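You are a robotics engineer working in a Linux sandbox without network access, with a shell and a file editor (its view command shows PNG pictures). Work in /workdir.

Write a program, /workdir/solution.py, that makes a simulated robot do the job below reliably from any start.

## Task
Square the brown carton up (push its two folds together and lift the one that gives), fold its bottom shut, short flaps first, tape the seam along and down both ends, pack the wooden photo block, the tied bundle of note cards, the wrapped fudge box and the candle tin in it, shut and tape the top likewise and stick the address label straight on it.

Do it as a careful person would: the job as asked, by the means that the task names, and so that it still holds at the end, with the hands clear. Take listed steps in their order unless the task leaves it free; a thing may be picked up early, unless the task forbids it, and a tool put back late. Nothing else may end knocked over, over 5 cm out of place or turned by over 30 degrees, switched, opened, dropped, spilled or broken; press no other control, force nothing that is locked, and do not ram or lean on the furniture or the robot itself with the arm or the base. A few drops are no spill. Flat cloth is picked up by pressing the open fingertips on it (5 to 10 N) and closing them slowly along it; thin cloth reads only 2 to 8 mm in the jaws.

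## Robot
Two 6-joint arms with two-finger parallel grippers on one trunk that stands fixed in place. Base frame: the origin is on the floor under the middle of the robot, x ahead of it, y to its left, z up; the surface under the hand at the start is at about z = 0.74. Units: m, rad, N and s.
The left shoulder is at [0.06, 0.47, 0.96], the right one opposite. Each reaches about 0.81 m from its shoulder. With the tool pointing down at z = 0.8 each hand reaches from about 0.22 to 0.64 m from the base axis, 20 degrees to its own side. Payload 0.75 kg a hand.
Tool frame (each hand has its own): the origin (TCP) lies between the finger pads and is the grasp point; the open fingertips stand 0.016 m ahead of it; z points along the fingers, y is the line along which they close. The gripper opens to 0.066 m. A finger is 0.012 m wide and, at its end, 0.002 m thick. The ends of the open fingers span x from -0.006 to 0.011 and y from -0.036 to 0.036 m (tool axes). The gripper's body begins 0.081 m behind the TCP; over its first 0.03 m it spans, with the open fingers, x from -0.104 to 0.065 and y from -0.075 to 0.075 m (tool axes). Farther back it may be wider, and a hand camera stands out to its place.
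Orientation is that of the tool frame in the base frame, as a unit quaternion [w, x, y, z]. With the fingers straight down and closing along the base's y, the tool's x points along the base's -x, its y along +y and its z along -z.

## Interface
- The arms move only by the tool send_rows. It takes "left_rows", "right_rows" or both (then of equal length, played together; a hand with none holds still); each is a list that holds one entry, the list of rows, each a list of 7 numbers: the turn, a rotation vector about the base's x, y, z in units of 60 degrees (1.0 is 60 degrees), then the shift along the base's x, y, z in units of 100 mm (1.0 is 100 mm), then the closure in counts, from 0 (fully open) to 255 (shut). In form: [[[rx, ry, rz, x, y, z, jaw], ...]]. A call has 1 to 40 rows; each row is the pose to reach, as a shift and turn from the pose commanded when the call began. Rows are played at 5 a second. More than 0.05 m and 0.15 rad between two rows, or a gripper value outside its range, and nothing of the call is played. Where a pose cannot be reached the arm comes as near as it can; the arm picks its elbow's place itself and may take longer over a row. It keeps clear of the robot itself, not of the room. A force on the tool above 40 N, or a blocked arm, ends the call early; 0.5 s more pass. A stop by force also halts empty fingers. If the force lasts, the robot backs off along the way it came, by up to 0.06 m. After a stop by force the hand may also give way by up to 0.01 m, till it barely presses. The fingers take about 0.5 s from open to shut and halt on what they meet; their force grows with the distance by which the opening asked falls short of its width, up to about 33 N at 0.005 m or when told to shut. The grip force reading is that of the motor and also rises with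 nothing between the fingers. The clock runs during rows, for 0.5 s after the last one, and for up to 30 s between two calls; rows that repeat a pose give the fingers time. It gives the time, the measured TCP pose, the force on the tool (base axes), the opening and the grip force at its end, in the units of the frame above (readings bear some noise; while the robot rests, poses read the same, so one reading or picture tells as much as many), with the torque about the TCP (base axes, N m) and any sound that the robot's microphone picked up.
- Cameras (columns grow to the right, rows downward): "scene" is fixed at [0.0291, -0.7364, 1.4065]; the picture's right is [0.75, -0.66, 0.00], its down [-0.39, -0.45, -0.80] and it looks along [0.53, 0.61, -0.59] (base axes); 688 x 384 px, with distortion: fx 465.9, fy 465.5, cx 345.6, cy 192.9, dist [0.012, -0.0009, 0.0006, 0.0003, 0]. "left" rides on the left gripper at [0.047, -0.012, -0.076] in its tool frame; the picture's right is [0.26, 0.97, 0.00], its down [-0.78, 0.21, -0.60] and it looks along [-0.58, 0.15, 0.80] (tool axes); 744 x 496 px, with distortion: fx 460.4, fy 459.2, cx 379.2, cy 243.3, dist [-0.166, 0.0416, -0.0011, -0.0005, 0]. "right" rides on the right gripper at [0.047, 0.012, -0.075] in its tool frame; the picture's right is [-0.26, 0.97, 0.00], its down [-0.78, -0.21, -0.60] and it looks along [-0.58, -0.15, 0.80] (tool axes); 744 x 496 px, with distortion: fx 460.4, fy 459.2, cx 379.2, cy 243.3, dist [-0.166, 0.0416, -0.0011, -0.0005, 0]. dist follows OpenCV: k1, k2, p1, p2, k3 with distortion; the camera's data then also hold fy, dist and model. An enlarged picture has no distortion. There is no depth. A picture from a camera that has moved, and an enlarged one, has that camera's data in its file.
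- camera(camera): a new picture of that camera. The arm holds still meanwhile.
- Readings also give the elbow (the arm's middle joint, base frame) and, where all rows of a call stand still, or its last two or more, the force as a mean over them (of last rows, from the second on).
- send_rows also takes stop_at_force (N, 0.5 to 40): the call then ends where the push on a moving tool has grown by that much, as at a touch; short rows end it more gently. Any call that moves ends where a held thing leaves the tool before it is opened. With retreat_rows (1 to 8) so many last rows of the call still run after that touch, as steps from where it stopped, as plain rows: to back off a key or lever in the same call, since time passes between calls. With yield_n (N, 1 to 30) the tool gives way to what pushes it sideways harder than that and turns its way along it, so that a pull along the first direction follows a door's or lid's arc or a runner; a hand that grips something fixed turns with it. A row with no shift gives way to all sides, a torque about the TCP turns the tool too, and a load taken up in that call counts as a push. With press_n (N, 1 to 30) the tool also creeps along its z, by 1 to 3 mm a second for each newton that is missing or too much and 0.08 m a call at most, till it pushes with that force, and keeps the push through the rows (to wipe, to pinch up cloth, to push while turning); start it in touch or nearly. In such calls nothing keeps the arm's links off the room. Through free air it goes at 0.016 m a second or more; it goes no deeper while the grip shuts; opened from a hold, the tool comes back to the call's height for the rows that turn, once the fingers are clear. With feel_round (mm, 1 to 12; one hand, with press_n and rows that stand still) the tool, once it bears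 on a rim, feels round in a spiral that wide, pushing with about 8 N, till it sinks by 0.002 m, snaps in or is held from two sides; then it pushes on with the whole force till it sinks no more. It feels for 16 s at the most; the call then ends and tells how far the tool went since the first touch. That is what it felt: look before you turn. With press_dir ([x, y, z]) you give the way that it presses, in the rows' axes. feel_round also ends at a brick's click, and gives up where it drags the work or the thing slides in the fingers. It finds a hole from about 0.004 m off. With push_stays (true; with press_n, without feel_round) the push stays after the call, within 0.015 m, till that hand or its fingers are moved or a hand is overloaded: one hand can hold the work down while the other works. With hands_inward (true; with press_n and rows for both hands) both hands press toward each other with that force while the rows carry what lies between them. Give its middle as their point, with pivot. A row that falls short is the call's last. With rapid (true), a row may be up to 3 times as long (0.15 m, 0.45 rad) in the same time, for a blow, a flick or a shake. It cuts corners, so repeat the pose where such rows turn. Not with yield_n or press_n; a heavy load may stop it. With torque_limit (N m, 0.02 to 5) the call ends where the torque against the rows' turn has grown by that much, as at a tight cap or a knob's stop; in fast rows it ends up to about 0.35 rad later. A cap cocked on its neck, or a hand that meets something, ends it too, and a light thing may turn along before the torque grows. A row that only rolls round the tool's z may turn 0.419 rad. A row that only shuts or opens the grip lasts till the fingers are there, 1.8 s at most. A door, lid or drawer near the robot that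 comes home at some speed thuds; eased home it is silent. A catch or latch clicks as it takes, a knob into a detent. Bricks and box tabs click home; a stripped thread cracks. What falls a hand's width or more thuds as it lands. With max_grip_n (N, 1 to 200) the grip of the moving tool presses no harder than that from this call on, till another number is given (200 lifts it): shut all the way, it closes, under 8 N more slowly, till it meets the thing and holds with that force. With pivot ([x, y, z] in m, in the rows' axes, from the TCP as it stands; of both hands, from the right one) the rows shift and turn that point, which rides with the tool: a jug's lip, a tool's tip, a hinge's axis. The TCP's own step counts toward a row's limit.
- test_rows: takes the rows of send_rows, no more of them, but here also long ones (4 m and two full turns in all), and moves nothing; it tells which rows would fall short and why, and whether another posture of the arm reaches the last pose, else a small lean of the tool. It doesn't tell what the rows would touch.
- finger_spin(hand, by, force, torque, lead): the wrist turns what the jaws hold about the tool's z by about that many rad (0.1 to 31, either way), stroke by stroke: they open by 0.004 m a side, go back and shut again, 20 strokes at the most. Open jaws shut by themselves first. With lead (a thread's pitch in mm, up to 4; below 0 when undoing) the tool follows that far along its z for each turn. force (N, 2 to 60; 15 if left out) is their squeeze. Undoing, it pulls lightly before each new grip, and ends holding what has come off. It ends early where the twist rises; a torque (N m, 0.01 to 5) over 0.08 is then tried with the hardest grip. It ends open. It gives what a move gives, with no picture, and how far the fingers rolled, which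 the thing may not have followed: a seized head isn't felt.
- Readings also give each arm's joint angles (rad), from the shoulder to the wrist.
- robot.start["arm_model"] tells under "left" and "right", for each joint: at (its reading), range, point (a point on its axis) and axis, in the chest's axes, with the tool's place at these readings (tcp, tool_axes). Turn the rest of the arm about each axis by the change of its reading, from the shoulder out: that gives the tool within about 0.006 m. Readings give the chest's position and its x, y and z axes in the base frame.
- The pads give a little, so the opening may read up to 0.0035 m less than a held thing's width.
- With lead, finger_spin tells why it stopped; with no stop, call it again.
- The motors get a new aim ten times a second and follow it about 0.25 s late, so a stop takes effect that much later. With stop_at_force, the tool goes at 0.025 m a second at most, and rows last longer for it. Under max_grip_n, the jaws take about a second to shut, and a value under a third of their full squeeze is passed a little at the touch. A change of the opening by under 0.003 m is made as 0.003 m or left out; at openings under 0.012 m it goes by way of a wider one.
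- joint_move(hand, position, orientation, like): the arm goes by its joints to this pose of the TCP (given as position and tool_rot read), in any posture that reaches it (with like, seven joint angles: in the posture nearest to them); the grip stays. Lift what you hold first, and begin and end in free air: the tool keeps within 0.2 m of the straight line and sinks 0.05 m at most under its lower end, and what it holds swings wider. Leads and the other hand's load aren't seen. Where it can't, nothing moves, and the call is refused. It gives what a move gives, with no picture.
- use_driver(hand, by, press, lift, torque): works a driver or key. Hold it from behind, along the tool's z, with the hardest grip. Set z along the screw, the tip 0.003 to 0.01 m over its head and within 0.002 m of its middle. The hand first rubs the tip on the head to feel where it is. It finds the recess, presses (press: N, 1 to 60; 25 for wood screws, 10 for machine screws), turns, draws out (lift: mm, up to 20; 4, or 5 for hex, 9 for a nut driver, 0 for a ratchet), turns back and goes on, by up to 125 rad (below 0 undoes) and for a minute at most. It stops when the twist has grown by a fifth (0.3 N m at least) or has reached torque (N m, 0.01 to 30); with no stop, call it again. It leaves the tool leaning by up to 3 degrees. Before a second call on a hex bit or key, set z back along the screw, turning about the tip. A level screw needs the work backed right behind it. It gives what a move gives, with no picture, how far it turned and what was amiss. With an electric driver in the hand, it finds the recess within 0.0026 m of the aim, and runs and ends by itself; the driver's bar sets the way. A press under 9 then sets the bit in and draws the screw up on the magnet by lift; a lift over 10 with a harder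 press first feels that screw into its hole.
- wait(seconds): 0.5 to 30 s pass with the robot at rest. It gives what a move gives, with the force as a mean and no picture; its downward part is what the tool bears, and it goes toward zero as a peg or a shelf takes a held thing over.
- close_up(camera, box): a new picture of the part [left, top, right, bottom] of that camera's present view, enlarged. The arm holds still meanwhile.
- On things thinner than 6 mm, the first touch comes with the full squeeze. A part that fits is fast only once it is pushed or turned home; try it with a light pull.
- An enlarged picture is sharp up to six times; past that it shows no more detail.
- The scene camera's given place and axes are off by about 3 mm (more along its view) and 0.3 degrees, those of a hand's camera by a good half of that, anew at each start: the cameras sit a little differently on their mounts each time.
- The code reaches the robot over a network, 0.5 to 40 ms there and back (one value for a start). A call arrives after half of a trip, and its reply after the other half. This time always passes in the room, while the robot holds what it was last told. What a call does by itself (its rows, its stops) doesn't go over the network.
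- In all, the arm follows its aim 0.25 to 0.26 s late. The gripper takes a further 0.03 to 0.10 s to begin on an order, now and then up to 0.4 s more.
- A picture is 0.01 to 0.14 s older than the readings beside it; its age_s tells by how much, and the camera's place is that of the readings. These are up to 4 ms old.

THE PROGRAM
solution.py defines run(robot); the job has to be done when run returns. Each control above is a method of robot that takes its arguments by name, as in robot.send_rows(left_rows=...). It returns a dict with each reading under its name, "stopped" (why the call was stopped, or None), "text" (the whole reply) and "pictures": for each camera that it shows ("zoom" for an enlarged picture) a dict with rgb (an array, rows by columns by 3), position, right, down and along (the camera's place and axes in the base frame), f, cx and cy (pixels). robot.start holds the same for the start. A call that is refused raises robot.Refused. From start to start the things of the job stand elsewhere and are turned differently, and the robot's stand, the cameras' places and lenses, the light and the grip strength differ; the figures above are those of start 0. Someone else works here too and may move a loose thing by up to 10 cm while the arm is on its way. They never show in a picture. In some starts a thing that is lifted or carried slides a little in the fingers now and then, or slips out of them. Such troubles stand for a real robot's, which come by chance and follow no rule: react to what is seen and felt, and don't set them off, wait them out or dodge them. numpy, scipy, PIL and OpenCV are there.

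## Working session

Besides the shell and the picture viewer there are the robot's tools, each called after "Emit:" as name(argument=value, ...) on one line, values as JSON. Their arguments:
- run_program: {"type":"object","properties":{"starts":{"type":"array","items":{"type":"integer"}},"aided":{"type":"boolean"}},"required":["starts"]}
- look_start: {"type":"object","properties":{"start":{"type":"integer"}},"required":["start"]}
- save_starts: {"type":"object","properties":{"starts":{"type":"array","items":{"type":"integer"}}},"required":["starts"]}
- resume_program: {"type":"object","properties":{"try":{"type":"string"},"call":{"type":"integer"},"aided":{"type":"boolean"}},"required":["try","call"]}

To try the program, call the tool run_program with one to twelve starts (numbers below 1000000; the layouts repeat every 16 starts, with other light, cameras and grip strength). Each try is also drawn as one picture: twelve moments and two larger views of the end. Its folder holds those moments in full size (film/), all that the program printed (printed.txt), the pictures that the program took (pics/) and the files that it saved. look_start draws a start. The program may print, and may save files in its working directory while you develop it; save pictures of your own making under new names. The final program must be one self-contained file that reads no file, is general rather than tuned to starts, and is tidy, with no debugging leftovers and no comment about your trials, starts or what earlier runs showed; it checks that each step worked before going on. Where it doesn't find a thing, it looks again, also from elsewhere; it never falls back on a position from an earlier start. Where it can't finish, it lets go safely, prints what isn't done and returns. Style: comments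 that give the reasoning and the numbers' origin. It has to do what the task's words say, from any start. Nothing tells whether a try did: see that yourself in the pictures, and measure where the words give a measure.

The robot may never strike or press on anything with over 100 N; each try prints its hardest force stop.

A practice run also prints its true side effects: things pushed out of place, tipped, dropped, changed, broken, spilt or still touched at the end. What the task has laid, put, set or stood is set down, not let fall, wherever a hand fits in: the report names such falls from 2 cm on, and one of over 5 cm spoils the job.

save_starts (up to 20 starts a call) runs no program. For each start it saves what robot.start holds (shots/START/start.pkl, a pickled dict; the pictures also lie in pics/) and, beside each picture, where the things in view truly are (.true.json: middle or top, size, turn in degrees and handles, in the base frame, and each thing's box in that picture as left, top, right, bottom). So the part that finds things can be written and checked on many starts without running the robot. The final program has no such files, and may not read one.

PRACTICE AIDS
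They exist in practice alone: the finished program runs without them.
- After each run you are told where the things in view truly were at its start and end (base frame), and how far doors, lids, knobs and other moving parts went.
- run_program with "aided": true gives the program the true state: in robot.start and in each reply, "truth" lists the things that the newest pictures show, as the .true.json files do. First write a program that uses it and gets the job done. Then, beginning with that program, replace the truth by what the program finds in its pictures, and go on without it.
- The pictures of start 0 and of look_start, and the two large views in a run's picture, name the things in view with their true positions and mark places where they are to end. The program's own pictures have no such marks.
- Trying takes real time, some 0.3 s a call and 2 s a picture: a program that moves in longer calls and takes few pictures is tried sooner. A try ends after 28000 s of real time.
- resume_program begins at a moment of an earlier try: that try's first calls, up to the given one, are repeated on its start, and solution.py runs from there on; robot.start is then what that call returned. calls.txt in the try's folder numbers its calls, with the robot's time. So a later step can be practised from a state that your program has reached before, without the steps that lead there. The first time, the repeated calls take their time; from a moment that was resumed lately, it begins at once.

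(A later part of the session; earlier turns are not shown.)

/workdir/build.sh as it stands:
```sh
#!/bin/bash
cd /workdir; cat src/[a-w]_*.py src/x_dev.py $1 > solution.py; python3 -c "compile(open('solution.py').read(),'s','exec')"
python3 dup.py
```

```bash
cd /workdir; cat src/w_main.py src/h_bench.py
```

```text
def closing_sweep(bench, box):
    return (flap_sweep(bench, box, on_short_flap, (-18, 90, 155)) + flap_sweep(bench, box, on_long_flap, (-15, 90)) +
            taping_sweep(bench, box))


def work_sweep(bench, place):
    """Both hands work on the box at this place, bottom up and upright."""
    upright = Box(place, RIM_UPRIGHT, (0, 0, -60, -60))
    return (closing_sweep(bench, Box(place, RIM_BOTTOM_UP)) + closing_sweep(bench, upright) +
            flap_sweep(bench, upright, in_long_flap, (12, -105)) + flap_sweep(bench, upright, on_long_flap, (-75,)))


def plan_spots(bench):
    """Choose where the carton is to be for each step: within reach, and as far right as that and the gun allow."""
    fixtures = bench.fixtures()

    def overhang(place):
        return max(0, bench.front - apply(on_table(*place), outline(LONG, WIDE, 0))[:, 0].min())

    def for_work(place):
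        merit = work_sweep(bench, place).merit(bench.fixtures(bench.gun))
        try:
            return merit if merit <= 0 or plan_raising(bench, Box(place, RIM_BOTTOM_UP, (90, 90, 50, 50))) else 0
        except Failed:
            return 0

    def grid(xs, ys, yaws, cost):
        return [(cost(x, y, yaw) + 5 * overhang(place), place)
                for x in xs for y in ys for yaw in yaws for place in [vec(x, y, yaw * DEG)] if overhang(place) < 0.045]

    xs = np.arange(0.345, 0.44, 0.015)
    y_work = np.clip(bench.gun.place[1] + 0.45, -0.1, 0)
    spots = bench.spots = {"flat": choose_flat_spot(bench)}
    spots["work"] = choose(grid(xs, np.arange(-0.12, 0.05, 0.02), (-60, -50, -40), lambda x, y, yaw: 2 * abs(y - y_work) + abs(yaw + 50) / 100 + abs(x - 0.375)),
                           for_work, "working on the box")
    spots["turn"] = choose(grid(xs, np.arange(-0.2, 0.01, 0.02), (-90,), lambda x, y, yaw: abs(y - spots["work"][1] + 0.04) + abs(x - 0.4)),
                           lambda place: min(turning_sweep(bench, place).merit(fixtures), caging_merit(bench, Box(place, RIM_BOTTOM_UP))),
                           "turning the box over")
    spots["pack"] = choose(grid(xs, np.arange(-0.27, -0.05, 0.02), (-90, -70, -50), lambda x, y, yaw: 2 * (y + 0.27) + abs(yaw + 50) / 200 + abs(x - 0.39)),
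                           lambda place: packing_sweep(bench, Box(place, RIM_UPRIGHT, (0, 0, -60, -60))).merit(fixtures), "packing")
    stations = [box_in_stance(standing_up(spots["flat"])[-1]).T, on_table(*spots["work"]), on_table(*spots["turn"])]
    moves = Sweep([], [FOOT.moved(F) for a, b in zip(stations, stations[1:]) for F in line(a, b, 0.04, 0.2)] +
                  [block(-0.13, 0.13, -0.17, 0.17, 0, 0.01).moved(on_table(*spots["pack"]))])  # a hand must get at the wares
    sweeps = squaring_sweep(bench, spots["flat"]), work_sweep(bench, spots["work"]), turning_sweep(bench, spots["turn"]), moves
    bench.wanted = np.concatenate([sweep.low for sweep in sweeps])


def empty_hands(bench):
    """Stop pushing, let go of any flap, and put back what the hands hold."""
    for arm in bench.arms:
        arm.relax()
    bench.regain()
    for arm in bench.arms:
        if not arm.thing and arm.jaw == SHUT and arm.width > 0.0007:
            bench.grip(arm, min(arm.width + 0.02, OPEN))
    for arm in bench.arms:
        if arm.thing is bench.gun:
            bench.park(bench.left)
            return_gun(bench)
        elif arm.thing:
            bench.travel(arm, shifted(arm.taken_at, 0.03 * Z))
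            put_down(bench, arm, arm.taken_at, on_top=True)


def bring_to_work(bench):
    bench.attempt(pull_box, bench.spots["work"])
    make_room(bench, closing_sweep(bench, bench.box))


def shut_flaps(bench):
    bench.attempt(fold_short_flaps)
    bench.attempt(fold_long_flaps)


STEPS = [("finding the things", [survey, touch_table, plan_spots]),
         ("squaring the carton", [clear_table, square_up]),
         ("folding its bottom shut", [bring_to_work, shut_flaps]),
         ("taping the bottom", [tape_seam]),
         ("packing", [turn_over, open_up, pack_all]),
         ("shutting the top", [bring_to_work, shut_flaps]),
         ("taping the top", [tape_seam]),
         ("sticking the label on", [stick_label, Bench.park])]


def run(robot):
    bench = Bench(robot)
    for k, (_, actions) in enumerate(STEPS):
        try:
            for action in actions:
                action(bench)
        except (Failed, robot.Refused) as why:
            print(f"Stopped, as {why}. Not done: {', '.join(name for name, _ in STEPS[k:])}.")
            return


GAP = 0.025  # what a travelling arm keeps clear: for the tracking error, cut corners and the models' roughness
EASE = 0.15  # rad from the joint limits; the command lies up to 0.1 rad beyond the pose under a push
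TRUNK = [block(-0.23, 0.18, -0.62, 0.62, 0.6, 0.82), block(-0.25, -0.12, -0.06, 0.06, 0, 1.6)]  # the arms' deck, the mast

Hand = collections.namedtuple("Hand", "arm T width flip", defaults=(SHUT, False))


def gate(flip):
    """Joint angles high up, ahead of the shoulder, at which the wrist can change the way it is bent."""
    return vec(0, -0.4, 1.7, 0, -0.35 if flip else 0.35, 0)


class Sweep:
    """The room that a step takes with these hands and solids, and how well the arms reach their poses."""

    def __init__(self, hands, solids=()):
        self.hands, self.solids = list(hands), list(solids)

    def __add__(self, other):
        return Sweep(self.hands + other.hands, self.solids + other.solids)

    def points(self):
        return np.concatenate([h.arm.skin(h.arm.chain.ik(h.T, h.flip), h.width) for h in self.hands] +
                              [solid.skin(0.025) for solid in self.solids])

    @property
    def low(self):
        """The points at which a ware would be in the way; the tallest is 0.035 m high."""
        return self.points[self.points[:, 2] < TABLE + 0.047]

    def merit(self, solids, gap=GAP, ease=EASE):
        """1 with reach and room to spare, below 0 without."""
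        merit = 1.0
        for h in self.hands:
            merit = min(merit, h.arm.ease(h.T, h.flip) / ease)
            if merit < 0:
                return merit
        return min(merit, clearance(self.points, solids, gap) / gap)


def choose(options, merit, what):
    """Of the pairs (cost, option), the option whose merit exceeds its cost by most."""
    best, top = None, -math.inf
    for cost, option in sorted(options, key=lambda pair: pair[0]):
        if 1 - cost <= top:
            break
        value = merit(option)
        if value > 0 and value - cost > top:
            best, top = option, value - cost
    if best is None:
        raise NoRoom(f"there is no room or reach for {what}")
    return best


def shortest_way(arm, nodes, clear):
    """From the first of the joint angles `nodes` to the second. Only the legs of the best way so far are tested."""
    places = np.array([arm.chain.fk(q)[:3, 3] for q in nodes])
    cost = 0.1 + joint_gap(nodes[:, None], nodes) + 3 * np.linalg.norm(places[:, None] - places, axis=2)
    passed = set()
    for _ in range(600):
        toward = shortest_path(cost, indices=1, return_predecessors=True)[1]
        if toward[0] < 0:
            break
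        way = [0]
        while way[-1] != 1:
            way.append(toward[way[-1]])
        for leg in zip(way, way[1:]):
            if leg not in passed and not all(map(clear, joint_line(*nodes[list(leg)], 0.06))):
                cost[leg] = cost[leg[::-1]] = math.inf
                break
            passed.add(leg)
        else:
            return nodes[way[1:]]


class Bench(Rig):
    """The robot with what it knows of the table."""

    def __init__(self, robot):
        super().__init__(robot)
        self.wares, self.flat, self.gun, self.label = wares(), flat_carton(), tape_gun(), address_label()
        self.box = None
        self.front = self.edge = None  # x of the table's front edge, y of its left one
        self.table, self.backdrop = block(0.2, 1.2, -1.3, 0.5, 0.5, TABLE), []
        self.grey = {}  # the table's colour in each hand's camera
        self.spots = {}  # where the carton is to be for each step
        self.wanted = np.zeros((0, 3))  # low points that later steps will sweep

    def other(self, arm):
        return self.right if arm is self.left else self.left

    def solids(self, things):
        return [solid for thing in things if thing and thing.place is not None for solid in thing.solids]

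    def fixtures(self, *but):
        """What has to stay where it is."""
        return TRUNK + self.backdrop + self.solids(t for t in (self.gun, self.label) if t not in but)

    def things(self, *but):
        """All that stands on the table."""
        return self.fixtures(*but) + self.solids(t for t in self.wares + [self.flat, self.box] if t not in but)

    def room(self, arm):
        return self.things() + [self.table] + self.other(arm).solids + self.other(arm).cargo

    def route(self, arm, start, end):
        """Joint angles, from start (left out) to end, between which straight joint moves keep clear of the room."""
        solids, width = self.room(arm), max(arm.jaw, round(arm.width, 3))
        ends = [(arm.chain.fk(q), clearance(arm.skin(q, width), solids, GAP)) for q in (start, end)]

        def clear(q):
            # Where an end lies nearer than GAP to something, the way has only to gain room from there.
            p = arm.chain.fk(q)[:3, 3]
            need = min(GAP, *(room + gain * np.linalg.norm(p - T[:3, 3]) for T, room in ends)) - 0.003
            return clearance(arm.skin(q, width), solids, GAP) >= need

        vias = [arm.chain.ik(PARK[arm.side]), gate(start[4] < 0)]
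        for gain, turns in ((0.15, [0]), (0.08, [90, 180, 270]), (0.03, [45, 135, 225, 315])):
            for q, (T, _) in zip((start, end), ends):
                back = unit((arm.chain.shoulder - T[:3, 3]) * vec(1, 1, 0))
                ways = [far * rot_z(turn * DEG) @ back for turn in turns for far in (0.025, 0.08)]
                if turns == [0]:
                    ways += [0 * Z, -0.06 * T[:3, 2]]
                    vias += [q - vec(0, lift, 0, 0, 0, 0) for lift in (0.2, 0.5)]
                vias += [arm.chain.ik(shifted(T, Z * up + way), q[4] < 0) for up in (0.01, 0.04, 0.1, 0.2) for way in ways]
            nodes = [start, end] + [q for q in vias if arm.chain.margin(q) > 0.05 and q[4] * start[4] > 0 and clear(q)]
            way = shortest_way(arm, np.array(nodes), clear)
            if way is not None:
                return way
        raise NoRoom(f"the {arm.side} arm finds no free way")

    def travel(self, arm, T, flip=False, jaw=None):
        """Through free air to the pose T."""
        end = arm.chain.ik(T, flip)
        if end is None:
            raise Failed(f"the {arm.side} arm can't reach {np.round(T[:3, 3], 3)}")
        if flip != arm.flip:
            self.travel(arm, arm.chain.fk(gate(arm.flip)), arm.flip)
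            self.jump(arm, gate(flip))
        for q in self.route(arm, arm.q_goal, end):
            self.swing(arm, arm.chain.fk(q))
        if jaw is not None and jaw != arm.jaw:
            self.grip(arm, jaw)

    def park(self, *arms):
        for arm in arms or self.arms:
            if gap(arm.goal, PARK[arm.side])[0] > 0.01:
                self.travel(arm, PARK[arm.side], jaw=OPEN)

    def picture(self, arm, subject):
        """A picture from where the hand is, with all that may hide the subject."""
        return Picture(self.look(arm), self.grey[arm.side], self.other(arm).solids + self.things(subject)[len(TRUNK):])

    def view(self, arms, subject, target, way, distance):
        """A picture of the target from about this direction and distance, by the arm that does it best."""
        spokes = aim(way, X + Y)
        options = [(off / 90 + abs(far - 1) + abs(roll) / 900 + 0.2 * k, (arm, eye, roll * DEG))
                   for k, arm in enumerate(arms) for far in (1, 0.85, 1.2) for roll in range(-120, 121, 40)
                   for off in (0, 12, 25, 40) for turn in range(0, 360 if off else 1, 45)
                   for eye in [target + far * distance * spokes @ rot_z(turn * DEG) @ rot_y(off * DEG) @ Z]]
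        rooms = {arm: self.room(arm) for arm in arms}
        near = target + ring(0, 0, 0.2 * distance, 0, 8)

        def merit(option):
            arm, eye, roll = option
            hidden = np.any([solid.hides(eye, near) for solid in self.other(arm).solids], axis=0).mean()
            return Sweep([Hand(arm, eye_pose(arm, eye, target, roll), OPEN)]).merit(rooms[arm], 0.035) - hidden

        arm, eye, roll = choose(options, merit, f"a look at the {subject.name}")
        self.travel(arm, eye_pose(arm, eye, target, roll), jaw=OPEN)
        return self.picture(arm, subject)

    def nearer_first(self, point):
        return sorted((arm for arm in self.arms if not arm.thing),
                      key=lambda arm: np.linalg.norm(point - arm.chain.shoulder))

    def seek(self, thing):
        """Look for a thing that isn't where it was, from one new place after another."""
        middle, pictures = apply(thing.T, thing.parts[0].T[:3, 3]), []
        for k, aside in enumerate([(0, 0), (0, 0.1), (0, -0.1), (0.08, 0), (-0.08, 0)]):
            target = middle + vec(*aside, 0)
            pictures.append(self.view(self.nearer_first(target), thing, target, vec(-0.3, 3 * aside[1], 1), 0.36))
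            reach = 0.14 + 0.04 * k
            if thing.find(pictures, thing.place[:2] - reach, thing.place[:2] + reach):
                return
        raise Failed(f"the {thing.name} can't be found")

    def confirm(self, thing, *pictures):
        """Take the thing's exact place from the pictures. If it has moved, find it and have the step begin anew."""
        before, hands = thing.T, [(arm, arm.goal, arm.flip) for arm in self.arms]
        near = thing.check(pictures, thing.place) or thing.find(pictures, thing.place[:2] - 0.05, thing.place[:2] + 0.05)
        if not near:
            self.seek(thing)
        distance, angle = gap(before, thing.T)
        if distance > 0.012 or angle > 0.2:
            raise Moved(f"the {thing.name} keeps moving")
        if not near:
            self.park()
            for hand in hands:
                self.travel(*hand)

    def see_box(self, within=0.02, loose=(), arms=None):
        """Fit the box to a picture from either side, and to more if these don't show it."""
        box, pictures = self.box, []
        middle = apply(box.T, Z * box.rim)
        for k, way in enumerate([(-0.5, -0.5, 1), (-0.4, 0.6, 1), (-0.8, 0, 1), (0, 0, 1)]):
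            able = arms or self.nearer_first(middle + 2 * Y * way[1])
            pictures.append(self.view(able, box, middle, vec(*way), 0.36 if k < 2 else 0.42))
            if k and box.find(pictures, within if k == 1 else 0.12, loose):
                return pictures
        raise Failed("the box can't be made out")

    def feel(self, arm, way, most=0.03):
        """Go on in small steps until the fingers meet something: the tool then stays 3 mm behind its goal."""
        free = arm.lag @ way
        for _ in range(round(most / 0.0025)):
            self.shift(arm, 0.0025 * way)
            if free - arm.lag @ way > 0.003:
                return
        raise Failed(f"the {arm.side} hand doesn't meet what it feels for")

    def hold(self, arm, thing, grasp, load):
        """From now on the thing rides with the hand."""
        arm.carry(thing, grasp, load)
        arm.held_width, arm.taken_at, thing.place = arm.width, arm.goal, None

    def check(self, reply):
        """Also watches the grips. What has slipped out is taken to lie under the hand, until it is seen again."""
        lost = []
        for arm in self.arms:
            left_it = f"{arm.side} hand): the held thing left" in reply["text"]
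            if arm.thing and (left_it or arm.width < arm.held_width - 0.008):
                arm.thing.place, arm.thing.fallen = place_of(arm.pose @ inv(arm.grasp)), True
                lost.append(arm.thing.name)
                arm.carry()
        super().check(reply)
        if lost:
            raise Failed(f"the {lost[0]} has slipped from the fingers")

    def release(self, arm, jaw):
        arm.thing.place = place_of(arm.goal @ inv(arm.grasp))
        arm.carry()
        self.grip(arm, jaw, max_grip_n=200)

    def attempt(self, action, *args, tries=4):
        """Do an action that begins with a look, and do it again if it goes wrong."""
        why = None
        while True:
            try:
                if why:
                    self.recover(why)
                return action(self, *args)
            except Failed as trouble:
                why = trouble
                tries -= 0.4 if isinstance(why, Moved) else 1
                if tries <= 0 or isinstance(why, NoRoom):
                    raise

    def recover(self, why):
        """Get back to where any step can begin: nothing pushed, the hands empty, and all things' places known."""
        empty_hands(self)
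        for ware in self.wares:
            if ware.fallen:
                find_fallen(self, ware)
        if self.gun.fallen:
            raise NoRoom("the tape gun has fallen")


# Camera places as for the calibration, in a row over the table.
SURVEY_EYES = {"left": [(0.36, 0.33, 1.17, 0), (0.36, 0.2, 1.17, 0), (0.36, 0.07, 1.17, 0)],
               "right": [(0.36, -0.12, 1.2, 0), (0.36, -0.3, 1.2, 10), (0.36, -0.48, 1.2, -20), (0.36, -0.64, 1.2, 0)]}


def survey(bench):
    """Calibrate the arms and find the table and all the things."""
    slanted, steep = calibrate(bench), []
    for moved in ((0, 0, 0, 0), (-0.04, 0, -0.05, 20), (0.04, 0, -0.08, -20)):
        eyes = {side: np.add(places, moved) for side, places in SURVEY_EYES.items()}
        steep += tour(bench, eyes, lambda eye: vec(eye[0] + 0.05, eye[1], TABLE))
        bench.grey = {arm.side: table_grey([view for view in steep if view.arm is arm]) for arm in bench.arms}
        above, aside = ([Picture(view, bench.grey[view.arm.side]) for view in views] for views in (steep, slanted))
        missing = find_things(bench, above, above + aside)
        if not missing:
            return
    raise Failed(f"the {missing} can't be found")


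def find_things(bench, above, around):
    """Returns the name of something that the pictures don't show, if there is any."""
    front, clear = straight_edge(above, 0.18, 0.36, (-0.55, 0.12), 0)
    edge, also = straight_edge(around, 0.05, 0.55, (front + 0.02, front + 0.35), 1)
    back, too = straight_edge(around, front + 0.3, front + 0.5, (edge - 0.68, edge - 0.38), 0)
    if min(clear, also, too) < 0.2:
        return "table's edge"
    # The leaflet, 0.42 m wide, stands on the line `back` and leans away by 36 degrees. Other things stand behind it.
    leaflet = block(-0.012, 0.03, -0.25, 0.25, 0, 0.33).moved(pose((back, edge - 0.525, TABLE), rot_y(36 * DEG)))
    bench.front, bench.edge = front, edge
    bench.backdrop = [leaflet, block(back + 0.06, 1.2, -1.3, 0.6, TABLE, TABLE + 0.2)]
    areas = [(ware, above, (front, -0.25), (back, edge)) for ware in bench.wares]
    areas += [(bench.flat, above, (front + 0.05, -0.45), (back - 0.08, 0.05)),
              (bench.gun, above, (front + 0.22, -0.85), (back + 0.08, -0.28)),
              (bench.label, around, (front + 0.22, -0.2), (back + 0.04, edge - 0.05))]
    missing = [thing.name for thing, *area in areas if thing.place is None and not thing.find(*area)]
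    return missing and missing[0]


def touch_table(bench):
    """The cameras leave the height open by some 4 mm; each hand feels the table to settle it."""
    for arm in bench.arms:
        side = 1 if arm is bench.left else -1
        options = [(abs(x - 0.38) + abs(y - side * 0.1) + lean / 100, hand_at((x, y, TABLE), 0, side * lean, closing))
                   for x in np.arange(bench.front + 0.03, 0.55, 0.02) for y in np.arange(-0.6, bench.edge - 0.03, 0.02)
                   for lean in (0, 12) for closing in (Y, side * X)]
        T = choose(options, lambda T: Sweep([Hand(arm, T)]).merit(bench.things()), "feeling the table")
        bench.travel(arm, shifted(T, 0.05 * Z), jaw=SHUT)
        bench.go(arm, shifted(T, 0.013 * Z), step=0.012)
        bench.feel(arm, -Z)
        arm.chain.shoulder[2] += TABLE - arm.tip[2]
        arm.goal = arm.chain.fk(arm.q_goal)
        bench.shift(arm, 0.06 * Z)
        bench.park(arm)
```

```bash
cd /workdir; cat src/j_carton.py; cat src/x_dev.py
```

```text
PUSH_LINE = -0.02  # the folds are pushed here, a little toward the bottom flaps, so that the hands end high enough
HOOK = vec(0, -OPEN / 2, TIP)  # the open right hand works with this fingertip


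def at_left_fold(x, z):
    return hand_at((x, PUSH_LINE, z), -30, 0, -X)


def at_right_fold(x, z):
    """The lean lifts the other finger 19 mm, clear of the carton."""
    return hand_at((x, PUSH_LINE, z), 17, 0, -X) @ pose((0, OPEN / 2, 0))


def diagonal(corner):
    """The distance between the two folds when the walls meet at this angle (degrees)."""
    return math.sqrt(0.2 ** 2 + 0.14 ** 2 + 2 * 0.2 * 0.14 * math.cos(corner * DEG))


def by_the_folds(stance, extra=0.005, hook=OPEN / 2):
    """Both tool poses that hold the open carton between the fingertips, by its two folds.

    A stance is: the corner's angle; the middle's x, y, z; the diagonal's yaw and slope; the roll about it; how far
    each hand leans off it within the carton's section; how far both lean along the folds. Angles are in degrees.
    """
    corner, x, y, z, *angles = stance
    yaw, slope, roll, lean_left, lean_right, rise = np.multiply(angles, DEG)
    M = pose((x, y, z), rot_z(yaw) @ rot_y(-slope) @ rot_x(-roll))
    half = (diagonal(corner) + extra) / 2
    left, right = (M @ at_tip(side * half * X, rot_y(-side * lean) @ rot_z(-side * rise) @ aim(-side * X, side * Z))
                   for side, lean in ((-1, lean_left), (1, lean_right)))
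    return left, right @ pose((0, hook, 0))


OVERBENT = 133  # held at this angle, the corners spring back to a little over square


def standing(corner, x, y, yaw, height=0.0):
    """The stance with the carton standing on its top flaps, or that much higher."""
    return vec(corner, x, y, TABLE + 0.118 - PUSH_LINE + height, yaw, 0, 90, 0, 0, 8)


def standing_up(spot):
    """The stances from just off the table to upright above it.

    Only its own spring keeps the carton between the fingertips. That fades while the creases rest, so they are bent
    on all the way. It stays just over the table, where it can't roll, until the hands are end-on to its folds.
    """
    x, y, yaw = spot[0], spot[1] + 0.02, spot[3] / DEG
    return [vec(62, x, y, TABLE + 0.092, -90, 0, 0, 50, 45, 0), vec(76, x, y, TABLE + 0.108, -90, 0, 0, 14, 14, 0),
            vec(80, x, y, TABLE + 0.195, -90, 0, 20, 8, 8, 0), standing(86, x, y, -90, 0.057), standing(92, x, y, yaw, 0.04)]


def box_in_stance(stance):
    box = Box((0, 0, 0), RIM_BOTTOM_UP)
    box.corner = stance[0] * DEG
    box.place = vec(stance[1], stance[2], stance[4] * DEG - box.to_fold)
    return box


def squaring_sweep(bench, spot):
    F, stances = on_table(*spot[:3]), standing_up(spot)
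    stances += [standing(corner, *stances[-1][[1, 2, 4]]) for corner in (OVERBENT, 65)]
    pairs = [(F @ at_left_fold(-0.184, 0), F @ at_right_fold(0.184, 0)),
             (F @ at_left_fold(-0.17, 0), F @ at_right_fold(0.11, 0.115))]
    pairs += [by_the_folds(a + (b - a) * s) for a, b in zip(stances, stances[1:]) for s in (0, 0.5, 1)]
    hands = [hand for left, right in pairs for hand in (Hand(bench.left, left), Hand(bench.right, right, OPEN))]
    return Sweep(hands, put(bench.flat.parts, F) + bench.solids(map(box_in_stance, stances[-2:])))


def choose_flat_spot(bench):
    """x, y and yaw of the flat carton, and the yaw of its diagonal once it stands."""
    options = [(2 * abs(x - bench.front - 0.13) + (y + 0.3) + abs(turn) / 200 + abs(yaw + 75) / 300, (x, y, (turn - 90) * DEG, yaw * DEG))
               for x in bench.front + vec(0.11, 0.13, 0.15, 0.17) for y in np.arange(-0.3, -0.04, 0.02)
               for turn in (-10, 0, 10) for yaw in (-85, -75, -65)]
    return choose(options, lambda spot: squaring_sweep(bench, spot).merit(bench.fixtures()), "squaring the carton")


def see_flat(bench):
    middle = bench.flat.T[:3, 3]
    bench.confirm(bench.flat, bench.view([bench.right], bench.flat, middle, vec(-0.25, -0.1, 1), 0.38))


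def drag_flat(bench):
    """Press the open fingertips on the flat carton and draw it to where both hands get at its folds."""
    flat, arm, place = bench.flat, bench.right, bench.spots["flat"][:3]
    if not is_at(flat, place):
        holds = [(lean / 100, [Hand(arm, hand_at((0, 0, 0.006), 0, -lean, closing), OPEN)])
                 for lean in (0, 10, 20) for closing in (X, -X)]
        (hand,), stations = plan_shove(bench, flat, place, holds)
        bench.park(bench.left)
        see_flat(bench)
        bench.travel(arm, shifted(flat.T @ hand.T, 0.04 * Z), jaw=OPEN)
        arm.push = -10 * Z
        bench.go(arm, flat.T @ hand.T, step=0.01)
        shove(bench, flat, [hand], stations)
        arm.push = np.zeros(3)
        bench.shift(arm, 0.05 * Z)
    see_flat(bench)
    if not is_at(flat, place, 1.5):
        raise Failed("the flat carton doesn't follow the fingers")


def lift_fold(bench):
    """Push the folds together. The right one gives: it is led up along its arc till the walls stand at 55 degrees."""
    left, right, F = bench.left, bench.right, bench.flat.T
    bench.travel(left, F @ at_left_fold(-0.182, 0.06), jaw=SHUT)
    bench.travel(right, F @ at_right_fold(0.182, 0.06), jaw=OPEN)
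    bench.both(F @ at_left_fold(-0.182, 0.001), F @ at_right_fold(0.182, 0.005), step=0.01)
    # Only a push on the upper of the two layers lifts the fold, so the height is felt right here.
    bench.feel(right, -Z)
    level = apply(right.pose, HOOK)[2] - TABLE + 0.0078
    bench.go(right, F @ at_right_fold(0.182, level + 0.008), step=0.008)
    bench.go(right, F @ at_right_fold(0.182, level), step=0.008)
    bench.settle(right, within=0.0005)
    bench.both(F @ at_left_fold(-0.172, 0.001), F @ at_right_fold(0.168, level), step=0.004)
    right.push_at = HOOK
    left.push, right.push = F[:3, :3] @ vec(22, 0, -2), F[:3, :3] @ vec(-22, 0, 0)
    bench.both(left.goal, right.goal)
    crease = apply(inv(F), left.tip)[0] + 0.2015  # between the long wall, which stays down, and the one that rises
    for start, end, force in ((2, 10, 22), (10, 20, 14), (20, 35, 8), (35, 55, 3)):
        middle = (start + end) / 2 * DEG
        right.push = -force * F[:3, :3] @ vec(math.cos(middle), 0, math.sin(middle))
        left.push = F[:3, :3] @ vec(force * math.cos(middle), 0, -2)
        arc = [F @ at_right_fold(crease + 0.138 * math.cos(a), CARD + 0.138 * math.sin(a))
               for a in np.linspace(start, end, (end - start) // 3 + 1)[1:] * DEG]
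        bench.play({left: [left.goal], right: arc})
    left.push = right.push = np.zeros(3)


def change_stance(bench, a, b, hands, steps=14):
    """hands(stance) gives both tool poses."""
    pairs = [hands(a + (b - a) * s) for s in np.linspace(0, 1, steps + 1)[1:]]
    bench.play(dict(zip(bench.arms, zip(*pairs))))


def overbend(bench, stance, hands, clear):
    """Squeeze the standing carton along its diagonal, let the creases yield, and go back to the angle `clear`."""
    bent = np.r_[OVERBENT, stance[1:]]
    change_stance(bench, stance, bent, hands)
    bench.call("wait", seconds=6)
    change_stance(bench, bent, np.r_[clear, stance[1:]], hands)
    bench.both(*(shifted(arm.goal, 0.15 * Z) for arm in bench.arms))


def open_carton(bench):
    """Open the carton, stand it bottom up and bend its corners."""
    left, right, spot = bench.left, bench.right, bench.spots["flat"]
    make_room(bench, squaring_sweep(bench, spot))
    bench.attempt(drag_flat)
    lift_fold(bench)
    a, b = left.tip, apply(right.pose, HOOK)
    way = unit(b - a)
    hands = functools.partial(by_the_folds, extra=np.linalg.norm(b - a) - diagonal(55))
    slope = math.asin(way[2]) / DEG
    stances = [vec(55, *(a + b) / 2, math.atan2(way[1], way[0]) / DEG, slope, 0, 60 + slope, 73 - slope, 0)]
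    stances += standing_up(spot)
    for a, b in zip(stances, stances[1:]):
        change_stance(bench, a, b, hands)
    # The carton may have slid down between the fingertips, so the hands sink only until it stands.
    stance, free = stances[-1], left.lag[2] + right.lag[2]
    for _ in range(5):
        stance = stance + np.r_[2, 0, 0, -0.008, np.zeros(6)]
        bench.both(*hands(stance))
        if left.lag[2] + right.lag[2] - free > 0.011:
            break
    overbend(bench, stance, hands, 65)
    right.push_at = vec(0, 0, TIP)
    lying, bench.flat.place, bench.box = bench.flat.place, None, box_in_stance(np.r_[92, stance[1:]])
    try:
        bench.see_box(0.04)
    except Failed:
        bench.flat.place, bench.box = lying, None
        raise


def astride(stance):
    """Both hands end-on to the folds, with a fingertip 0.01 m to either side. A sharper edge goes deeper between them."""
    return by_the_folds(stance, -2 * np.interp(stance[0], (45, 90, OVERBENT), (0.016, 0.005, -0.0015)), 0)


def true_up(bench):
    """Bend the corners again unless they stand a little over square; they creep back by some 3 degrees more."""
    box = bench.box
    if box.corner < 91 * DEG:
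        stance = standing(box.corner / DEG, *box.place[:2], (box.place[2] + box.to_fold) / DEG)
        outside = [T @ pose(-0.025 * Z) for T in astride(stance)]
        for arm, T in zip(bench.arms, outside):
            bench.travel(arm, shifted(T, 0.05 * Z), jaw=0.02)
        bench.both(*outside)
        bench.settle(*bench.arms)
        bench.both(*astride(stance), step=0.008)
        overbend(bench, stance, astride, 55)
        bench.box = box_in_stance(np.r_[92, stance[1:]])
        bench.see_box()
        if bench.box.corner < 89.5 * DEG:
            raise Failed("the carton springs back out of square")


def square_up(bench):
    bench.attempt(open_carton, tries=2)
    bench.attempt(true_up)


def pull_box(bench, place):
    """Pinch the right short flap, which stands up, and slide the box to a place."""
    box, arm = bench.box, bench.right
    if not is_at(box, place):
        holds = [(abs(lean - 10) / 100, [Hand(arm, hand_at((LONG, 0, box.rim + 0.036), 0, -lean, closing), 0.04)])
                 for lean in (0, 10, 20) for closing in (X, -X)]
        (hand,), stations = plan_shove(bench, box, place, holds)
        bench.park(bench.left)
        bench.travel(arm, shifted(box.T @ hand.T, 0.06 * Z), jaw=0.04)
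        bench.go(arm, box.T @ hand.T, step=0.015)
        bench.grip(arm, SHUT, max_grip_n=200)
        if 0.0007 < arm.width < 0.007:
            shove(bench, box, [hand], stations)
        bench.grip(arm, 0.03)
        bench.shift(arm, 0.06 * Z)
        bench.see_box()
    if not is_at(box, place):
        raise Failed("the box doesn't follow the fingers")


# The flaps' angles, and the pushes that their creases take there at 0.05 m out.
SHORT_FOLD = [(0, 6), (16, 8), (33, 8), (50, 9), (67, 9), (84, 8), (98, 7), (110, 6), (122, 6), (134, 6), (145, 6), (155, 6)]
LONG_FOLD = [(-55, 5), (-45, 5), (-33, 6), (-20, 6), (-5, 6), (10, 6), (25, 8), (40, 9), (55, 10), (68, 9), (80, 8), (90, 6)]
SPREADING = [(0, -5), (-13, -7), (-26, -7), (-39, -7), (-52, -7), (-65, -7), (-78, -7), (-90, -6), (-98, -6), (-105, -5)]


def beside_flap(crease, rim, angle, out, off):
    """How far from the box's middle and how high a point lies that is `out` along a flap and `off` outside it."""
    a = angle * DEG
    return crease - out * math.sin(a) + off * math.cos(a), rim + out * math.cos(a) + off * math.sin(a)


def on_short_flap(rim, side, angle):
    """The hands stand upright in the end, with just room for both; the camera is kept off the long flap."""
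    x, z = beside_flap(0.098, rim - 0.004, angle, np.interp(angle, (45, 90, 140), (0.056, 0.042, 0.04)), 0.006)
    return hand_at((side * x, 0.015, z), side * np.interp(angle, (0, 90, 130, 150), (40, 30, 16, 8)), -6, -X)


def on_long_flap(rim, side, angle):
    """The left hand has the far flap. A flap that is spread wide is taken by its edge, with the finger's flank."""
    y, z = beside_flap(0.069, rim, angle, np.interp(angle, (-70, -25), (0.062, 0.055)), np.interp(angle, (-70, -25), (0.018, 0.006)))
    return hand_at((side * np.interp(angle, (50, 90), (0, 0.008)), -side * y, z), side * 35, -side * 33, side * Y)


def in_long_flap(rim, side, angle):
    y, z = beside_flap(0.069, rim, angle, 0.052, -0.006)
    return hand_at((0, -side * y, z), side * np.interp(angle, (-90, 0), (10, 24)), side * np.interp(angle, (-90, 0), (-10, 0)), -side * Y)


OFF_FLAP = pose(-0.07 * Z)  # the hands come and go along their own axes, which lean away from the flaps


def flap_sweep(bench, box, on_flap, angles):
    """The hands come at the first of the angles."""
    hands = [Hand(arm, box.T @ on_flap(box.rim, side, a)) for a in angles for arm, side in zip(bench.arms, (-1, 1))]
    return Sweep(hands + [hand._replace(T=hand.T @ OFF_FLAP) for hand in hands[:2]], box.solids + [FOOT.moved(box.T)])


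def turn_flaps(bench, on_flap, outward, start, stages, back):
    """Both hands turn two facing flaps at once, so that the box stays put, and hold them till the creases yield.

    `outward` points to the right hand's flap; the stages are (angle, push) pairs, a row each. They are played in one
    quick go: an open box that is squeezed end to end for some seconds creeps out of square and slips away.
    """
    B, rim, sides = bench.box.T, bench.box.rim, dict(zip(bench.arms, (-1, 1)))

    def arc(stages):
        paths = {arm: [arm.goal] for arm in sides}
        for (arm, side), (a, _) in itertools.product(sides.items(), stages):
            T = B @ on_flap(rim, side, a)
            paths[arm].append(T if arm.ease(T) > 0 else paths[arm][-1])  # at the end of its reach a hand stays
        paths = {arm: path[1:] for arm, path in paths.items()}
        pushes = {arm: [-push * B[:3, :3] @ (side * outward * math.cos(a * DEG) + Z * math.sin(a * DEG))
                        for a, push in stages] for arm, side in sides.items()}
        bench.play(paths, pushes=pushes)

    for arm, side in sides.items():
        bench.travel(arm, B @ on_flap(rim, side, start) @ OFF_FLAP, jaw=SHUT)
    bench.both(*(B @ on_flap(rim, side, start) for side in sides.values()), step=0.015)
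    # Up to where the flaps stand there is nothing to push yet.
    arc([(a, push * np.clip(abs(a - start) / 30 - 0.4, 0, 1)) for a, push in stages if (a - start) * push > 0])
    bench.call("wait", seconds=6)
    arc([(a, 0) for a in np.linspace(stages[-1][0], back, 11)[1:]])
    bench.both(*(arm.goal @ OFF_FLAP for arm in sides))


def fold_short_flaps(bench):
    """A crease keeps about 0.6 of the angle at which it was held, so the flaps are pushed well into the box."""
    box = bench.box
    turn_flaps(bench, on_short_flap, X, box.flaps[:2].min() / DEG - 16, SHORT_FOLD, 60)
    box.flaps[:2] = 89 * DEG
    bench.see_box(loose=(0, 1))
    if box.flaps[:2].min() < 84 * DEG:
        raise Failed("the short flaps spring back")


def fold_long_flaps(bench):
    """These can't go past flat, so they come back to about 50 degrees: far enough to be pressed shut from above."""
    box = bench.box
    turn_flaps(bench, on_long_flap, -Y, box.flaps[2:].min() / DEG - 15, LONG_FOLD, 30)
    box.flaps[2:] = 50 * DEG
    bench.see_box(loose=(2, 3))
    if box.flaps[2:].min() < 38 * DEG:
        raise Failed("the long flaps spring back")


def spread_long_flaps(bench):
    """The hand's camera and bracket need the room when it reaches to the box's floor."""
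    box = bench.box
    pull_box(bench, bench.spots["work"])
    turn_flaps(bench, in_long_flap, -Y, box.flaps[2:].max() / DEG + 12, SPREADING, -30)
    box.flaps[2:] = -60 * DEG
    bench.see_box(loose=(2, 3))
    if box.flaps[2:].max() > -42 * DEG:
        raise Failed("the long flaps don't stay open")


def clamp(bench, hands, out, push):
    """Close in on the box from opposite sides, the right hand from the direction `out`. All is in the box's axes."""
    B = bench.box.T
    for hand, side in zip(hands, (-1, 1)):
        bench.travel(hand.arm, B @ shifted(hand.T, 0.018 * side * out + 0.05 * Z), jaw=hand.width)
    for off, step in ((0.018, 0.02), (0.004, 0.007)):
        bench.both(*(B @ shifted(hand.T, off * side * out) for hand, side in zip(hands, (-1, 1))), step=step)
    bench.left.push, bench.right.push = push * B[:3, :3] @ out, -push * B[:3, :3] @ out
    bench.both(*(B @ hand.T for hand in hands), step=0.002)


def unclamp(bench):
    out = unit(bench.left.push)
    bench.left.push = bench.right.push = np.zeros(3)
    for d, step in ((0.002 * out, 0.002), (0.016 * out, 0.008)):
        bench.both(shifted(bench.left.goal, -d), shifted(bench.right.goal, d), step=step)
    bench.both(*(shifted(arm.goal, 0.06 * Z) for arm in bench.arms))


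def at_corner(box, out, tilt, camera):
    """An open hand that straddles an upright edge of the shut box from the direction `out`, a fingertip on either wall."""
    between = np.sign(out) * (vec(LONG, WIDE, 0) + CARD / 2 - OPEN / 2 * np.abs(out[[1, 0, 2]]))
    way = -out * math.cos(tilt * DEG) - Z * math.sin(tilt * DEG)
    return at_tip(between + 0.005 * out + (box.top - 0.024) * Z, aim(way, camera * cross(Z, out)))


def corner_holds(bench, box):
    """Pairs (cost, hands) that cage the box by opposite corners, for a finger's back finds no grip on card."""
    return [(abs(60 - tilt) / 100 + (45 - abs(angle)) / 100,
             [Hand(arm, at_corner(box, side * heading(angle * DEG), tilt, camera), OPEN)
              for arm, side, camera in zip(bench.arms, (-1, 1), cameras)])
            for angle in (-45, -30, 30, 45) for tilt in (50, 60, 72) for cameras in itertools.product((-1, 1), repeat=2)]


def slide_box(bench, place):
    """Slide the shut box between both hands; in stages, if no one hold is within reach all the way."""
    box = bench.box
    for _ in range(4):
        if is_at(box, place):
            return
        try:
            hands, stations = plan_shove(bench, box, place, corner_holds(bench, box))
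        except NoRoom:
            hands, stations = plan_shove(bench, box, (box.place + place) / 2, corner_holds(bench, box))
        clamp(bench, hands, -unit(hands[1].T[:3, 2] * (X + Y)), 3)
        shove(bench, box, hands, stations)
        unclamp(bench)
        bench.see_box()
    if not is_at(box, place):
        raise Failed("the box doesn't follow the hands")


def caging_merit(bench, box):
    return max(Sweep(hand._replace(T=box.T @ hand.T) for hand in hands).merit(bench.fixtures())
               for _, hands in corner_holds(bench, box))


# Turning over: the hands' height, the roll about the line between them, and their tilt, which keeps the brackets
# and then the cameras off the table. The box's corners swing 0.127 m from that line.
TURNING = [(0.105, 0, 8), (0.145, 0, 5), (0.145, 90, 0), (0.145, 180, -5), (0.08, 180, -8), (0.064, 180, -8)]


def turning_hands(place, height, roll, tilt):
    """Both hands with the fingertips end-on against the end walls."""
    M = on_table(*place, height) @ pose(R=rot_x(roll * DEG))
    return [M @ at_tip(side * (LONG + CARD / 2) * X, aim(-vec(side * math.cos(tilt * DEG), 0, math.sin(tilt * DEG)), side * Y))
            for side in (-1, 1)]


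def turning_sweep(bench, place):
    B, hands = on_table(*place), []
    for stage in TURNING + [(0.145, 45, 3), (0.145, 135, -3)]:
        for arm, side, T in zip(bench.arms, (-1, 1), turning_hands(place, *stage)):
            hands += [Hand(arm, shifted(T, off * side * B[:3, 0]), OPEN) for off in (0, 0.02)]
    return Sweep(hands, [block(-LONG, LONG, -WIDE - 0.015, WIDE + 0.015, 0, 0.06).moved(B),
                         block(-LONG, LONG, -0.127, 0.127, 0.06, 0.23).moved(B)])


def turn_over(bench):
    """Take the box between both hands by its end walls, roll it half a turn and set it on its taped bottom."""
    bench.attempt(slide_box, bench.spots["turn"])
    box = bench.box
    make_room(bench, turning_sweep(bench, box.place))
    # One hand shut and one open make three points, which all bear however the hands are skewed.
    holds = [inv(box.T) @ T for T in turning_hands(box.place, *TURNING[0])]
    clamp(bench, list(map(Hand, bench.arms, holds, (SHUT, OPEN))), X, 11)
    for a, b in zip(TURNING, TURNING[1:]):
        stages = np.linspace(a, b, 15 if a[1] != b[1] else 7)[1:]
        bench.play(dict(zip(bench.arms, zip(*(turning_hands(box.place, *stage) for stage in stages)))))
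    bench.box = Box(box.place, RIM_UPRIGHT)
    unclamp(bench)
    bench.see_box(loose=range(4))


import pickle, builtins, os, time, traceback, sys
np.set_printoptions(suppress=True,precision=4,linewidth=200)
_LOG=open('out.txt','w')
def print(*a): builtins.print(*a,file=_LOG,flush=True)
RESUME=None; STOP=99; main=None; SPY=True
_D=None
class _P(pickle.Pickler):
    def persistent_id(s,o): return o.__name__ if isinstance(o,type) and globals().get(o.__name__) is o and o.__module__=='<run_path>' else None
class _U(pickle.Unpickler):
    def persistent_load(s,n): return globals()[n]
def where(n=2):
    f=sys._getframe(1); names=[]
    while f:
        c=f.f_code.co_name
        if c not in('call','play','go','both','shift','grip','swing','look','placed','attempt','where','check','accept','_accept','_baccept','recover','travel','run','picture') and not c.startswith(('<','_')) and f.f_code.co_filename==where.__code__.co_filename: names.append(c)
        f=f.f_back
    return '<'.join(names[:n])
TRUE={'photo block':'wooden photo block','note cards':'tied bundle of note cards','fudge box':'wrapped fudge box','candle tin':'candle tin','tape gun':'red tape gun','address label':'address label'}
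def true_place(d,name):
    t=d.truth.get(TRUE.get(name))
    if name=='box':
        t=d.truth.get('brown carton inside')
        return t and vec(*t['top'][:2],t['yaw']*DEG)
    if not t: return None
    T=pose(t['centre'],rot_z(t['yaw']*DEG))
    if name=='tape gun': T=T@pose((0.1455,-0.0475,0))
    if name=='address label': T=T@pose(R=rot_z(math.pi/2))
    return place_of(T)
def _err(name,p):
    t=true_place(_D,name)
    return '' if t is None else f' err {np.round((p[:2]-t[:2])*1e3,1)} {wrap(p[2]-t[2],math.pi)/DEG:.1f}'
def flapstate(d):
    return ' '.join(''.join(w[0] for w in k[13:].replace(' flap','').split())+f"={t['now']:.0f}" for k,t in sorted(d.truth.items()) if 'now' in t and 'carton' in k and abs(t['now'])>1.5 and k[13:] not in('back wall','right wall'))
_ta,_ba=Thing.accept,Box.accept
def _accept(s,fit,colour):
    ok=_ta(s,fit,colour); print(f'[{_D.n}]   {"saw" if ok else "NOT"} {s.name} {np.round(fit.p*(1,1,1/DEG),3)} sup {fit.support:.2f} col {colour:.2f}{_err(s.name,fit.p)} @{where(3)}'); return ok
def _baccept(s,fit):
    ok=_ba(s,fit); print(f'[{_D.n}]   {"saw" if ok else "NOT"} box {np.round(fit.p[:2],3)} {np.round(fit.p[2:]/DEG)} sup {fit.support:.2f}{_err("box",fit.p)} | {flapstate(_D)} @{where(3)}'); return ok
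Thing.accept,Box.accept=_accept,_baccept
class Dev(Bench):
    def __init__(s,robot):
        s.n=0; s.truth={}; s.now={}; s.log=[]; s.last=robot.start; s.mem={}; s.k=0; s.t=0; s.said=None
        Bench.__init__(s,robot); s.note(robot.start)
    def note(s,r):
        if r.get('truth'): s.now={t['name']:t for t in r['truth']}; s.truth.update(s.now)
    def call(s,name,**kw):
        s.n+=1
        try: r=Bench.call(s,name,**kw)
        except s.robot.Refused as e: print(f'[{s.n}] REFUSED {name} {e} @{where()}'); raise
        s.last=r; s.note(r)
        ex=[l for l in r['text'].split('\n') if not l.startswith(('left_','right_','chest','time','left joints','right joints','stops so far'))]
        if ex and name not in('camera','close_up'):
            key=(ex[0][:10],where())
            if key!=s.said or 'snap' in ex[0]: print(f'[{s.n}] !',[e[:260] for e in ex],'@',where())
            s.said=key
        if 'time' in r: s.t=r['time']
        s.log.append((s.n,name,where(3),{k:v for k,v in kw.items() if 'rows' not in k},[(a.pose,a.goal,a.force,a.width) for a in s.arms],r.get('truth')))
        return r
    def recover(s,why): print(f'[{s.n}] RETRY: {why}'); Bench.recover(s,why)
    def hold(s,arm,thing,*a): print(f'[{s.n}]   {arm.side} holds {thing.name} w={arm.width}'); Bench.hold(s,arm,thing,*a)
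    def placed(s,view,source):
        v=Bench.placed(s,view,source); d=dict(v.__dict__); d['arm']=source and source.side; d['truth']=s.now; d['mount']=source and source.mount
        d['hands']=[(a.q.copy(),a.width) for a in s.arms]; d['where']=where(3); d['poses']=[a.pose for a in s.arms]
        d['box']=s.box and (s.box.state,s.box.rim); d['grey']=source and s.grey.get(source.side); d['table']=TABLE
        d['rgb']=cv2.imencode('.png',v.rgb)[1]; os.makedirs('views',exist_ok=True); pickle.dump(d,open(f'views/{s.n:04d}.pkl','wb')); return v
    def show(s,a,tag='',F=np.eye(4)):
        e=rotvec(a.pose[:3,:3]@a.goal[:3,:3].T)/DEG
        print(f"[{s.n}] {tag} {a.side[0]} tip={np.round(apply(inv(F),a.tip),4)} lag={np.round(a.lag@F[:3,:3]*1000,1)} rot={np.round(e,1)} F={np.round(a.force@F[:3,:3],1)} w={a.width}")
    def mark(s,name):
        st={k:v for k,v in s.__dict__.items() if k not in('robot','log','last')}
        os.makedirs('marks',exist_ok=True); f=open(f'marks/{name}.pkl','wb'); _P(f).dump(st); f.close(); print('== mark',name,'call',s.n,'t',round(s.t))
    def spy(s,tag=''):
        v=s.look(None); t=true_place(s,'box'); print(f'[{s.n}] spy',tag,t is not None and np.round(t*(1,1,1/DEG),3),flapstate(s)); return v
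_sg=see_gun
def see_gun(d):
    _sg(d); print(f'[{d.n}]   gun roller off {np.round((GUN_GRIP-d.right.grasp)[:3,3]*1e3,1)} w={d.right.width}')
def upgrade(d):
    for old,new in zip(d.wares+[d.flat,d.gun,d.label],wares()+[flat_carton(),tape_gun(),address_label()]):
        place=old.place; old.__dict__.update(new.__dict__); old.place=place
def steps(d,stop=99):
    acts=[a for _,acts in STEPS for a in acts]
    while d.k<min(stop,len(acts)):
        t0=time.process_time(); a=acts[d.k]; a(d); d.k+=1
        if a is plan_spots: print('   ',{k:np.round(np.multiply(v,(1,1,1/DEG,1/DEG)[:len(v)]),3).tolist() for k,v in d.spots.items()},d.front,d.edge)
        if SPY and d.k>3: d.spy()
        print(f'   {a.__name__} done, cpu {time.process_time()-t0:.0f}'); d.mark(d.k)
def run(robot):
    global _D
    if RESUME:
        c=[_U(open(f'/workdir/runs/{r}/marks/{m}.pkl','rb')).load() for r,m in (RESUME if isinstance(RESUME,list) else [RESUME])]
        d=Dev.__new__(Dev); d.__dict__.update(min(c,key=lambda st:abs(st['t']-robot.start.get('time',0))+1e3*np.linalg.norm(st['left'].read[:3,3]-robot.start.get('left_position',0)))); d.robot=robot; d.log=[]; d.last=robot.start; d.said=None
        if d.box and not hasattr(d.box,'taped'): d.box.taped=False
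        upgrade(d)
    else: d=Dev(robot)
    _D=d
    try:
        if main: main(d,d.left,d.right)
        else: steps(d,STOP)
        print('END')
    except Exception as e: print(f'[{d.n}] FAILED',repr(e),[f'{f.name}:{f.lineno}' for f in traceback.extract_tb(e.__traceback__)][2:])
    finally: pickle.dump(d.log,open('log.pkl','wb'))
def turned(T, axis, angle, about):
    R = rot(axis, angle)
    return pose(about + R @ (T[:3, 3] - about), R @ T[:3, :3])
```

```bash
cd /workdir; printf "RESUME=[('090_start47',8)]\nSTOP=9\n" > ex/e56.py; ./build.sh ex/e56.py; grep "== mark" runs/090_start47/out.txt
```

```text
== mark 1 call 73 t 198
== mark 2 call 98 t 238
== mark 3 call 98 t 238
== mark 4 call 152 t 309
== mark 5 call 203 t 422
== mark 6 call 218 t 472
== mark 7 call 254 t 606
== mark 8 call 333 t 826
```

Emit:
resume_program(try="090_start47", call=333, aided=true)

```text
start 47: the program ran to its end; ended at 929 s after 41 calls; force stops 0; side effects: none; picture: runs/097_start47/film.png
truly, at the start (base frame, m): brown carton middle [0.412, -0.117, 0.742], turned -108.0 degrees; wooden photo block middle [0.334, 0.068, 0.752], turned -99.0 degrees; brown carton inside top [0.372, -0.103, 0.813], turned -108.0 degrees; tied bundle of note cards middle [0.471, 0.064, 0.75], turned -57.0 degrees; wrapped fudge box middle [0.403, 0.172, 0.757], turned 76.0 degrees; candle tin middle [0.489, 0.232, 0.757], turned 77.0 degrees; address label middle [0.593, 0.147, 0.815], turned -115.0 degrees; brown carton back wall middle [0.368, -0.249, 0.751], turned to 178.0 degrees (shut 90.0, open 0.0); brown carton back bottom flap middle [0.288, -0.223, 0.751], turned to 0.0 degrees (shut 90.0, open 0.0); brown carton left wall middle [0.421, -0.088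, 0.748], turned to 2.0 degrees (shut 90.0, open 0.0); brown carton back top flap middle [0.448, -0.276, 0.751], turned to 0.0 degrees (shut 90.0, open 0.0); brown carton front bottom flap middle [0.332, -0.09, 0.742], turned to 0.0 degrees (shut 90.0, open 0.0); brown carton left bottom flap middle [0.345, -0.063, 0.748], turned to 0.0 degrees (shut 90.0, open 0.0); brown carton front top flap middle [0.491, -0.143, 0.742], turned to 0.0 degrees (shut 90.0, open 0.0); brown carton left top flap middle [0.497, -0.113, 0.748], turned to 0.0 degrees (shut 90.0, open 0.0); label feeder middle [0.616, 0.136, 0.777], turned -115.0 degrees
truly, at the end (base frame, m): brown carton middle [0.459, -0.076, 0.79], turned -87.0 degrees; wooden photo block middle [0.439, 0.313, 0.752], turned -90.0 degrees; brown carton inside top [0.387, -0.079, 0.748], turned -87.0 degrees; tied bundle of note cards middle [0.308, 0.314, 0.75], turned 90.0 degrees; wrapped fudge box middle [0.521, 0.313, 0.757], turned 90.0 degrees; candle tin middle [0.489, 0.232, 0.757], turned 77.0 degrees; address label middle [0.593, 0.147, 0.815], turned -115.0 degrees; brown carton left top flap middle [0.382, 0.022, 0.87], turned to 0.0 degrees (shut 90.0, open 0.0); brown carton back top flap middle [0.316, -0.083, 0.874], turned to 1.0 degrees (shut 90.0, open 0.0); brown carton right top flap middle [0.392, -0.181, 0.87], turned to -0.0 degrees (shut 90.0, open 0.0); brown carton front top flap middle [0.459, -0.076, 0.874], turned to 0.2 degrees (shut 90.0, open 0.0); brown carton left wall middle [0.382, 0.022, 0.79], turned to 89.8 degrees (shut 90.0, open 0.0); brown carton right wall middle [0.392, -0.181, 0.79], turned to 89.8 degrees (shut 90.0, open 0.0); brown carton back wall middle [0.315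, -0.083, 0.79], turned to 90.2 degrees (shut 90.0, open 0.0); brown carton left bottom flap middle [0.384, -0.013, 0.746], turned to 89.9 degrees (shut 90.0, open 0.0); brown carton right bottom flap middle [0.39, -0.145, 0.746], turned to 89.9 degrees (shut 90.0, open 0.0)
truly, parts that move: brown carton back wall turns from 90 (shut) to 0 (open) degrees: 178 at the start, 49.4 to 178 on the way, 90.2 at the end; brown carton back bottom flap turns from 90 (shut) to 0 (open) degrees: 0 at the start, 0 to 90.3 on the way, 90.2 at the end; brown carton left wall turns from 90 (shut) to 0 (open) degrees: 2 at the start, 2 to 130.6 on the way, 89.8 at the end; brown carton back top flap turns from 90 (shut) to 0 (open) degrees: 0 at the start, -1.6 to 3.1 on the way, 1 at the end; brown carton front bottom flap turns from 90 (shut) to 0 (open) degrees: 0 at the start, 0 to 90.3 on the way, 90.2 at the end; brown carton left bottom flap turns from 90 (shut) to 0 (open) degrees: 0 at the start, 0 to 148.7 on the way, 89.9 at the end; brown carton front top flap turns from 90 (shut) to 0 (open) degrees: 0 at the start, -2.3 to 2.4 on the way, 0.2 at the end; brown carton left top flap turns from 90 (shut) to 0 (open) degrees: 0 at the start, 0 to 0 on the way, 0 at the end
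```

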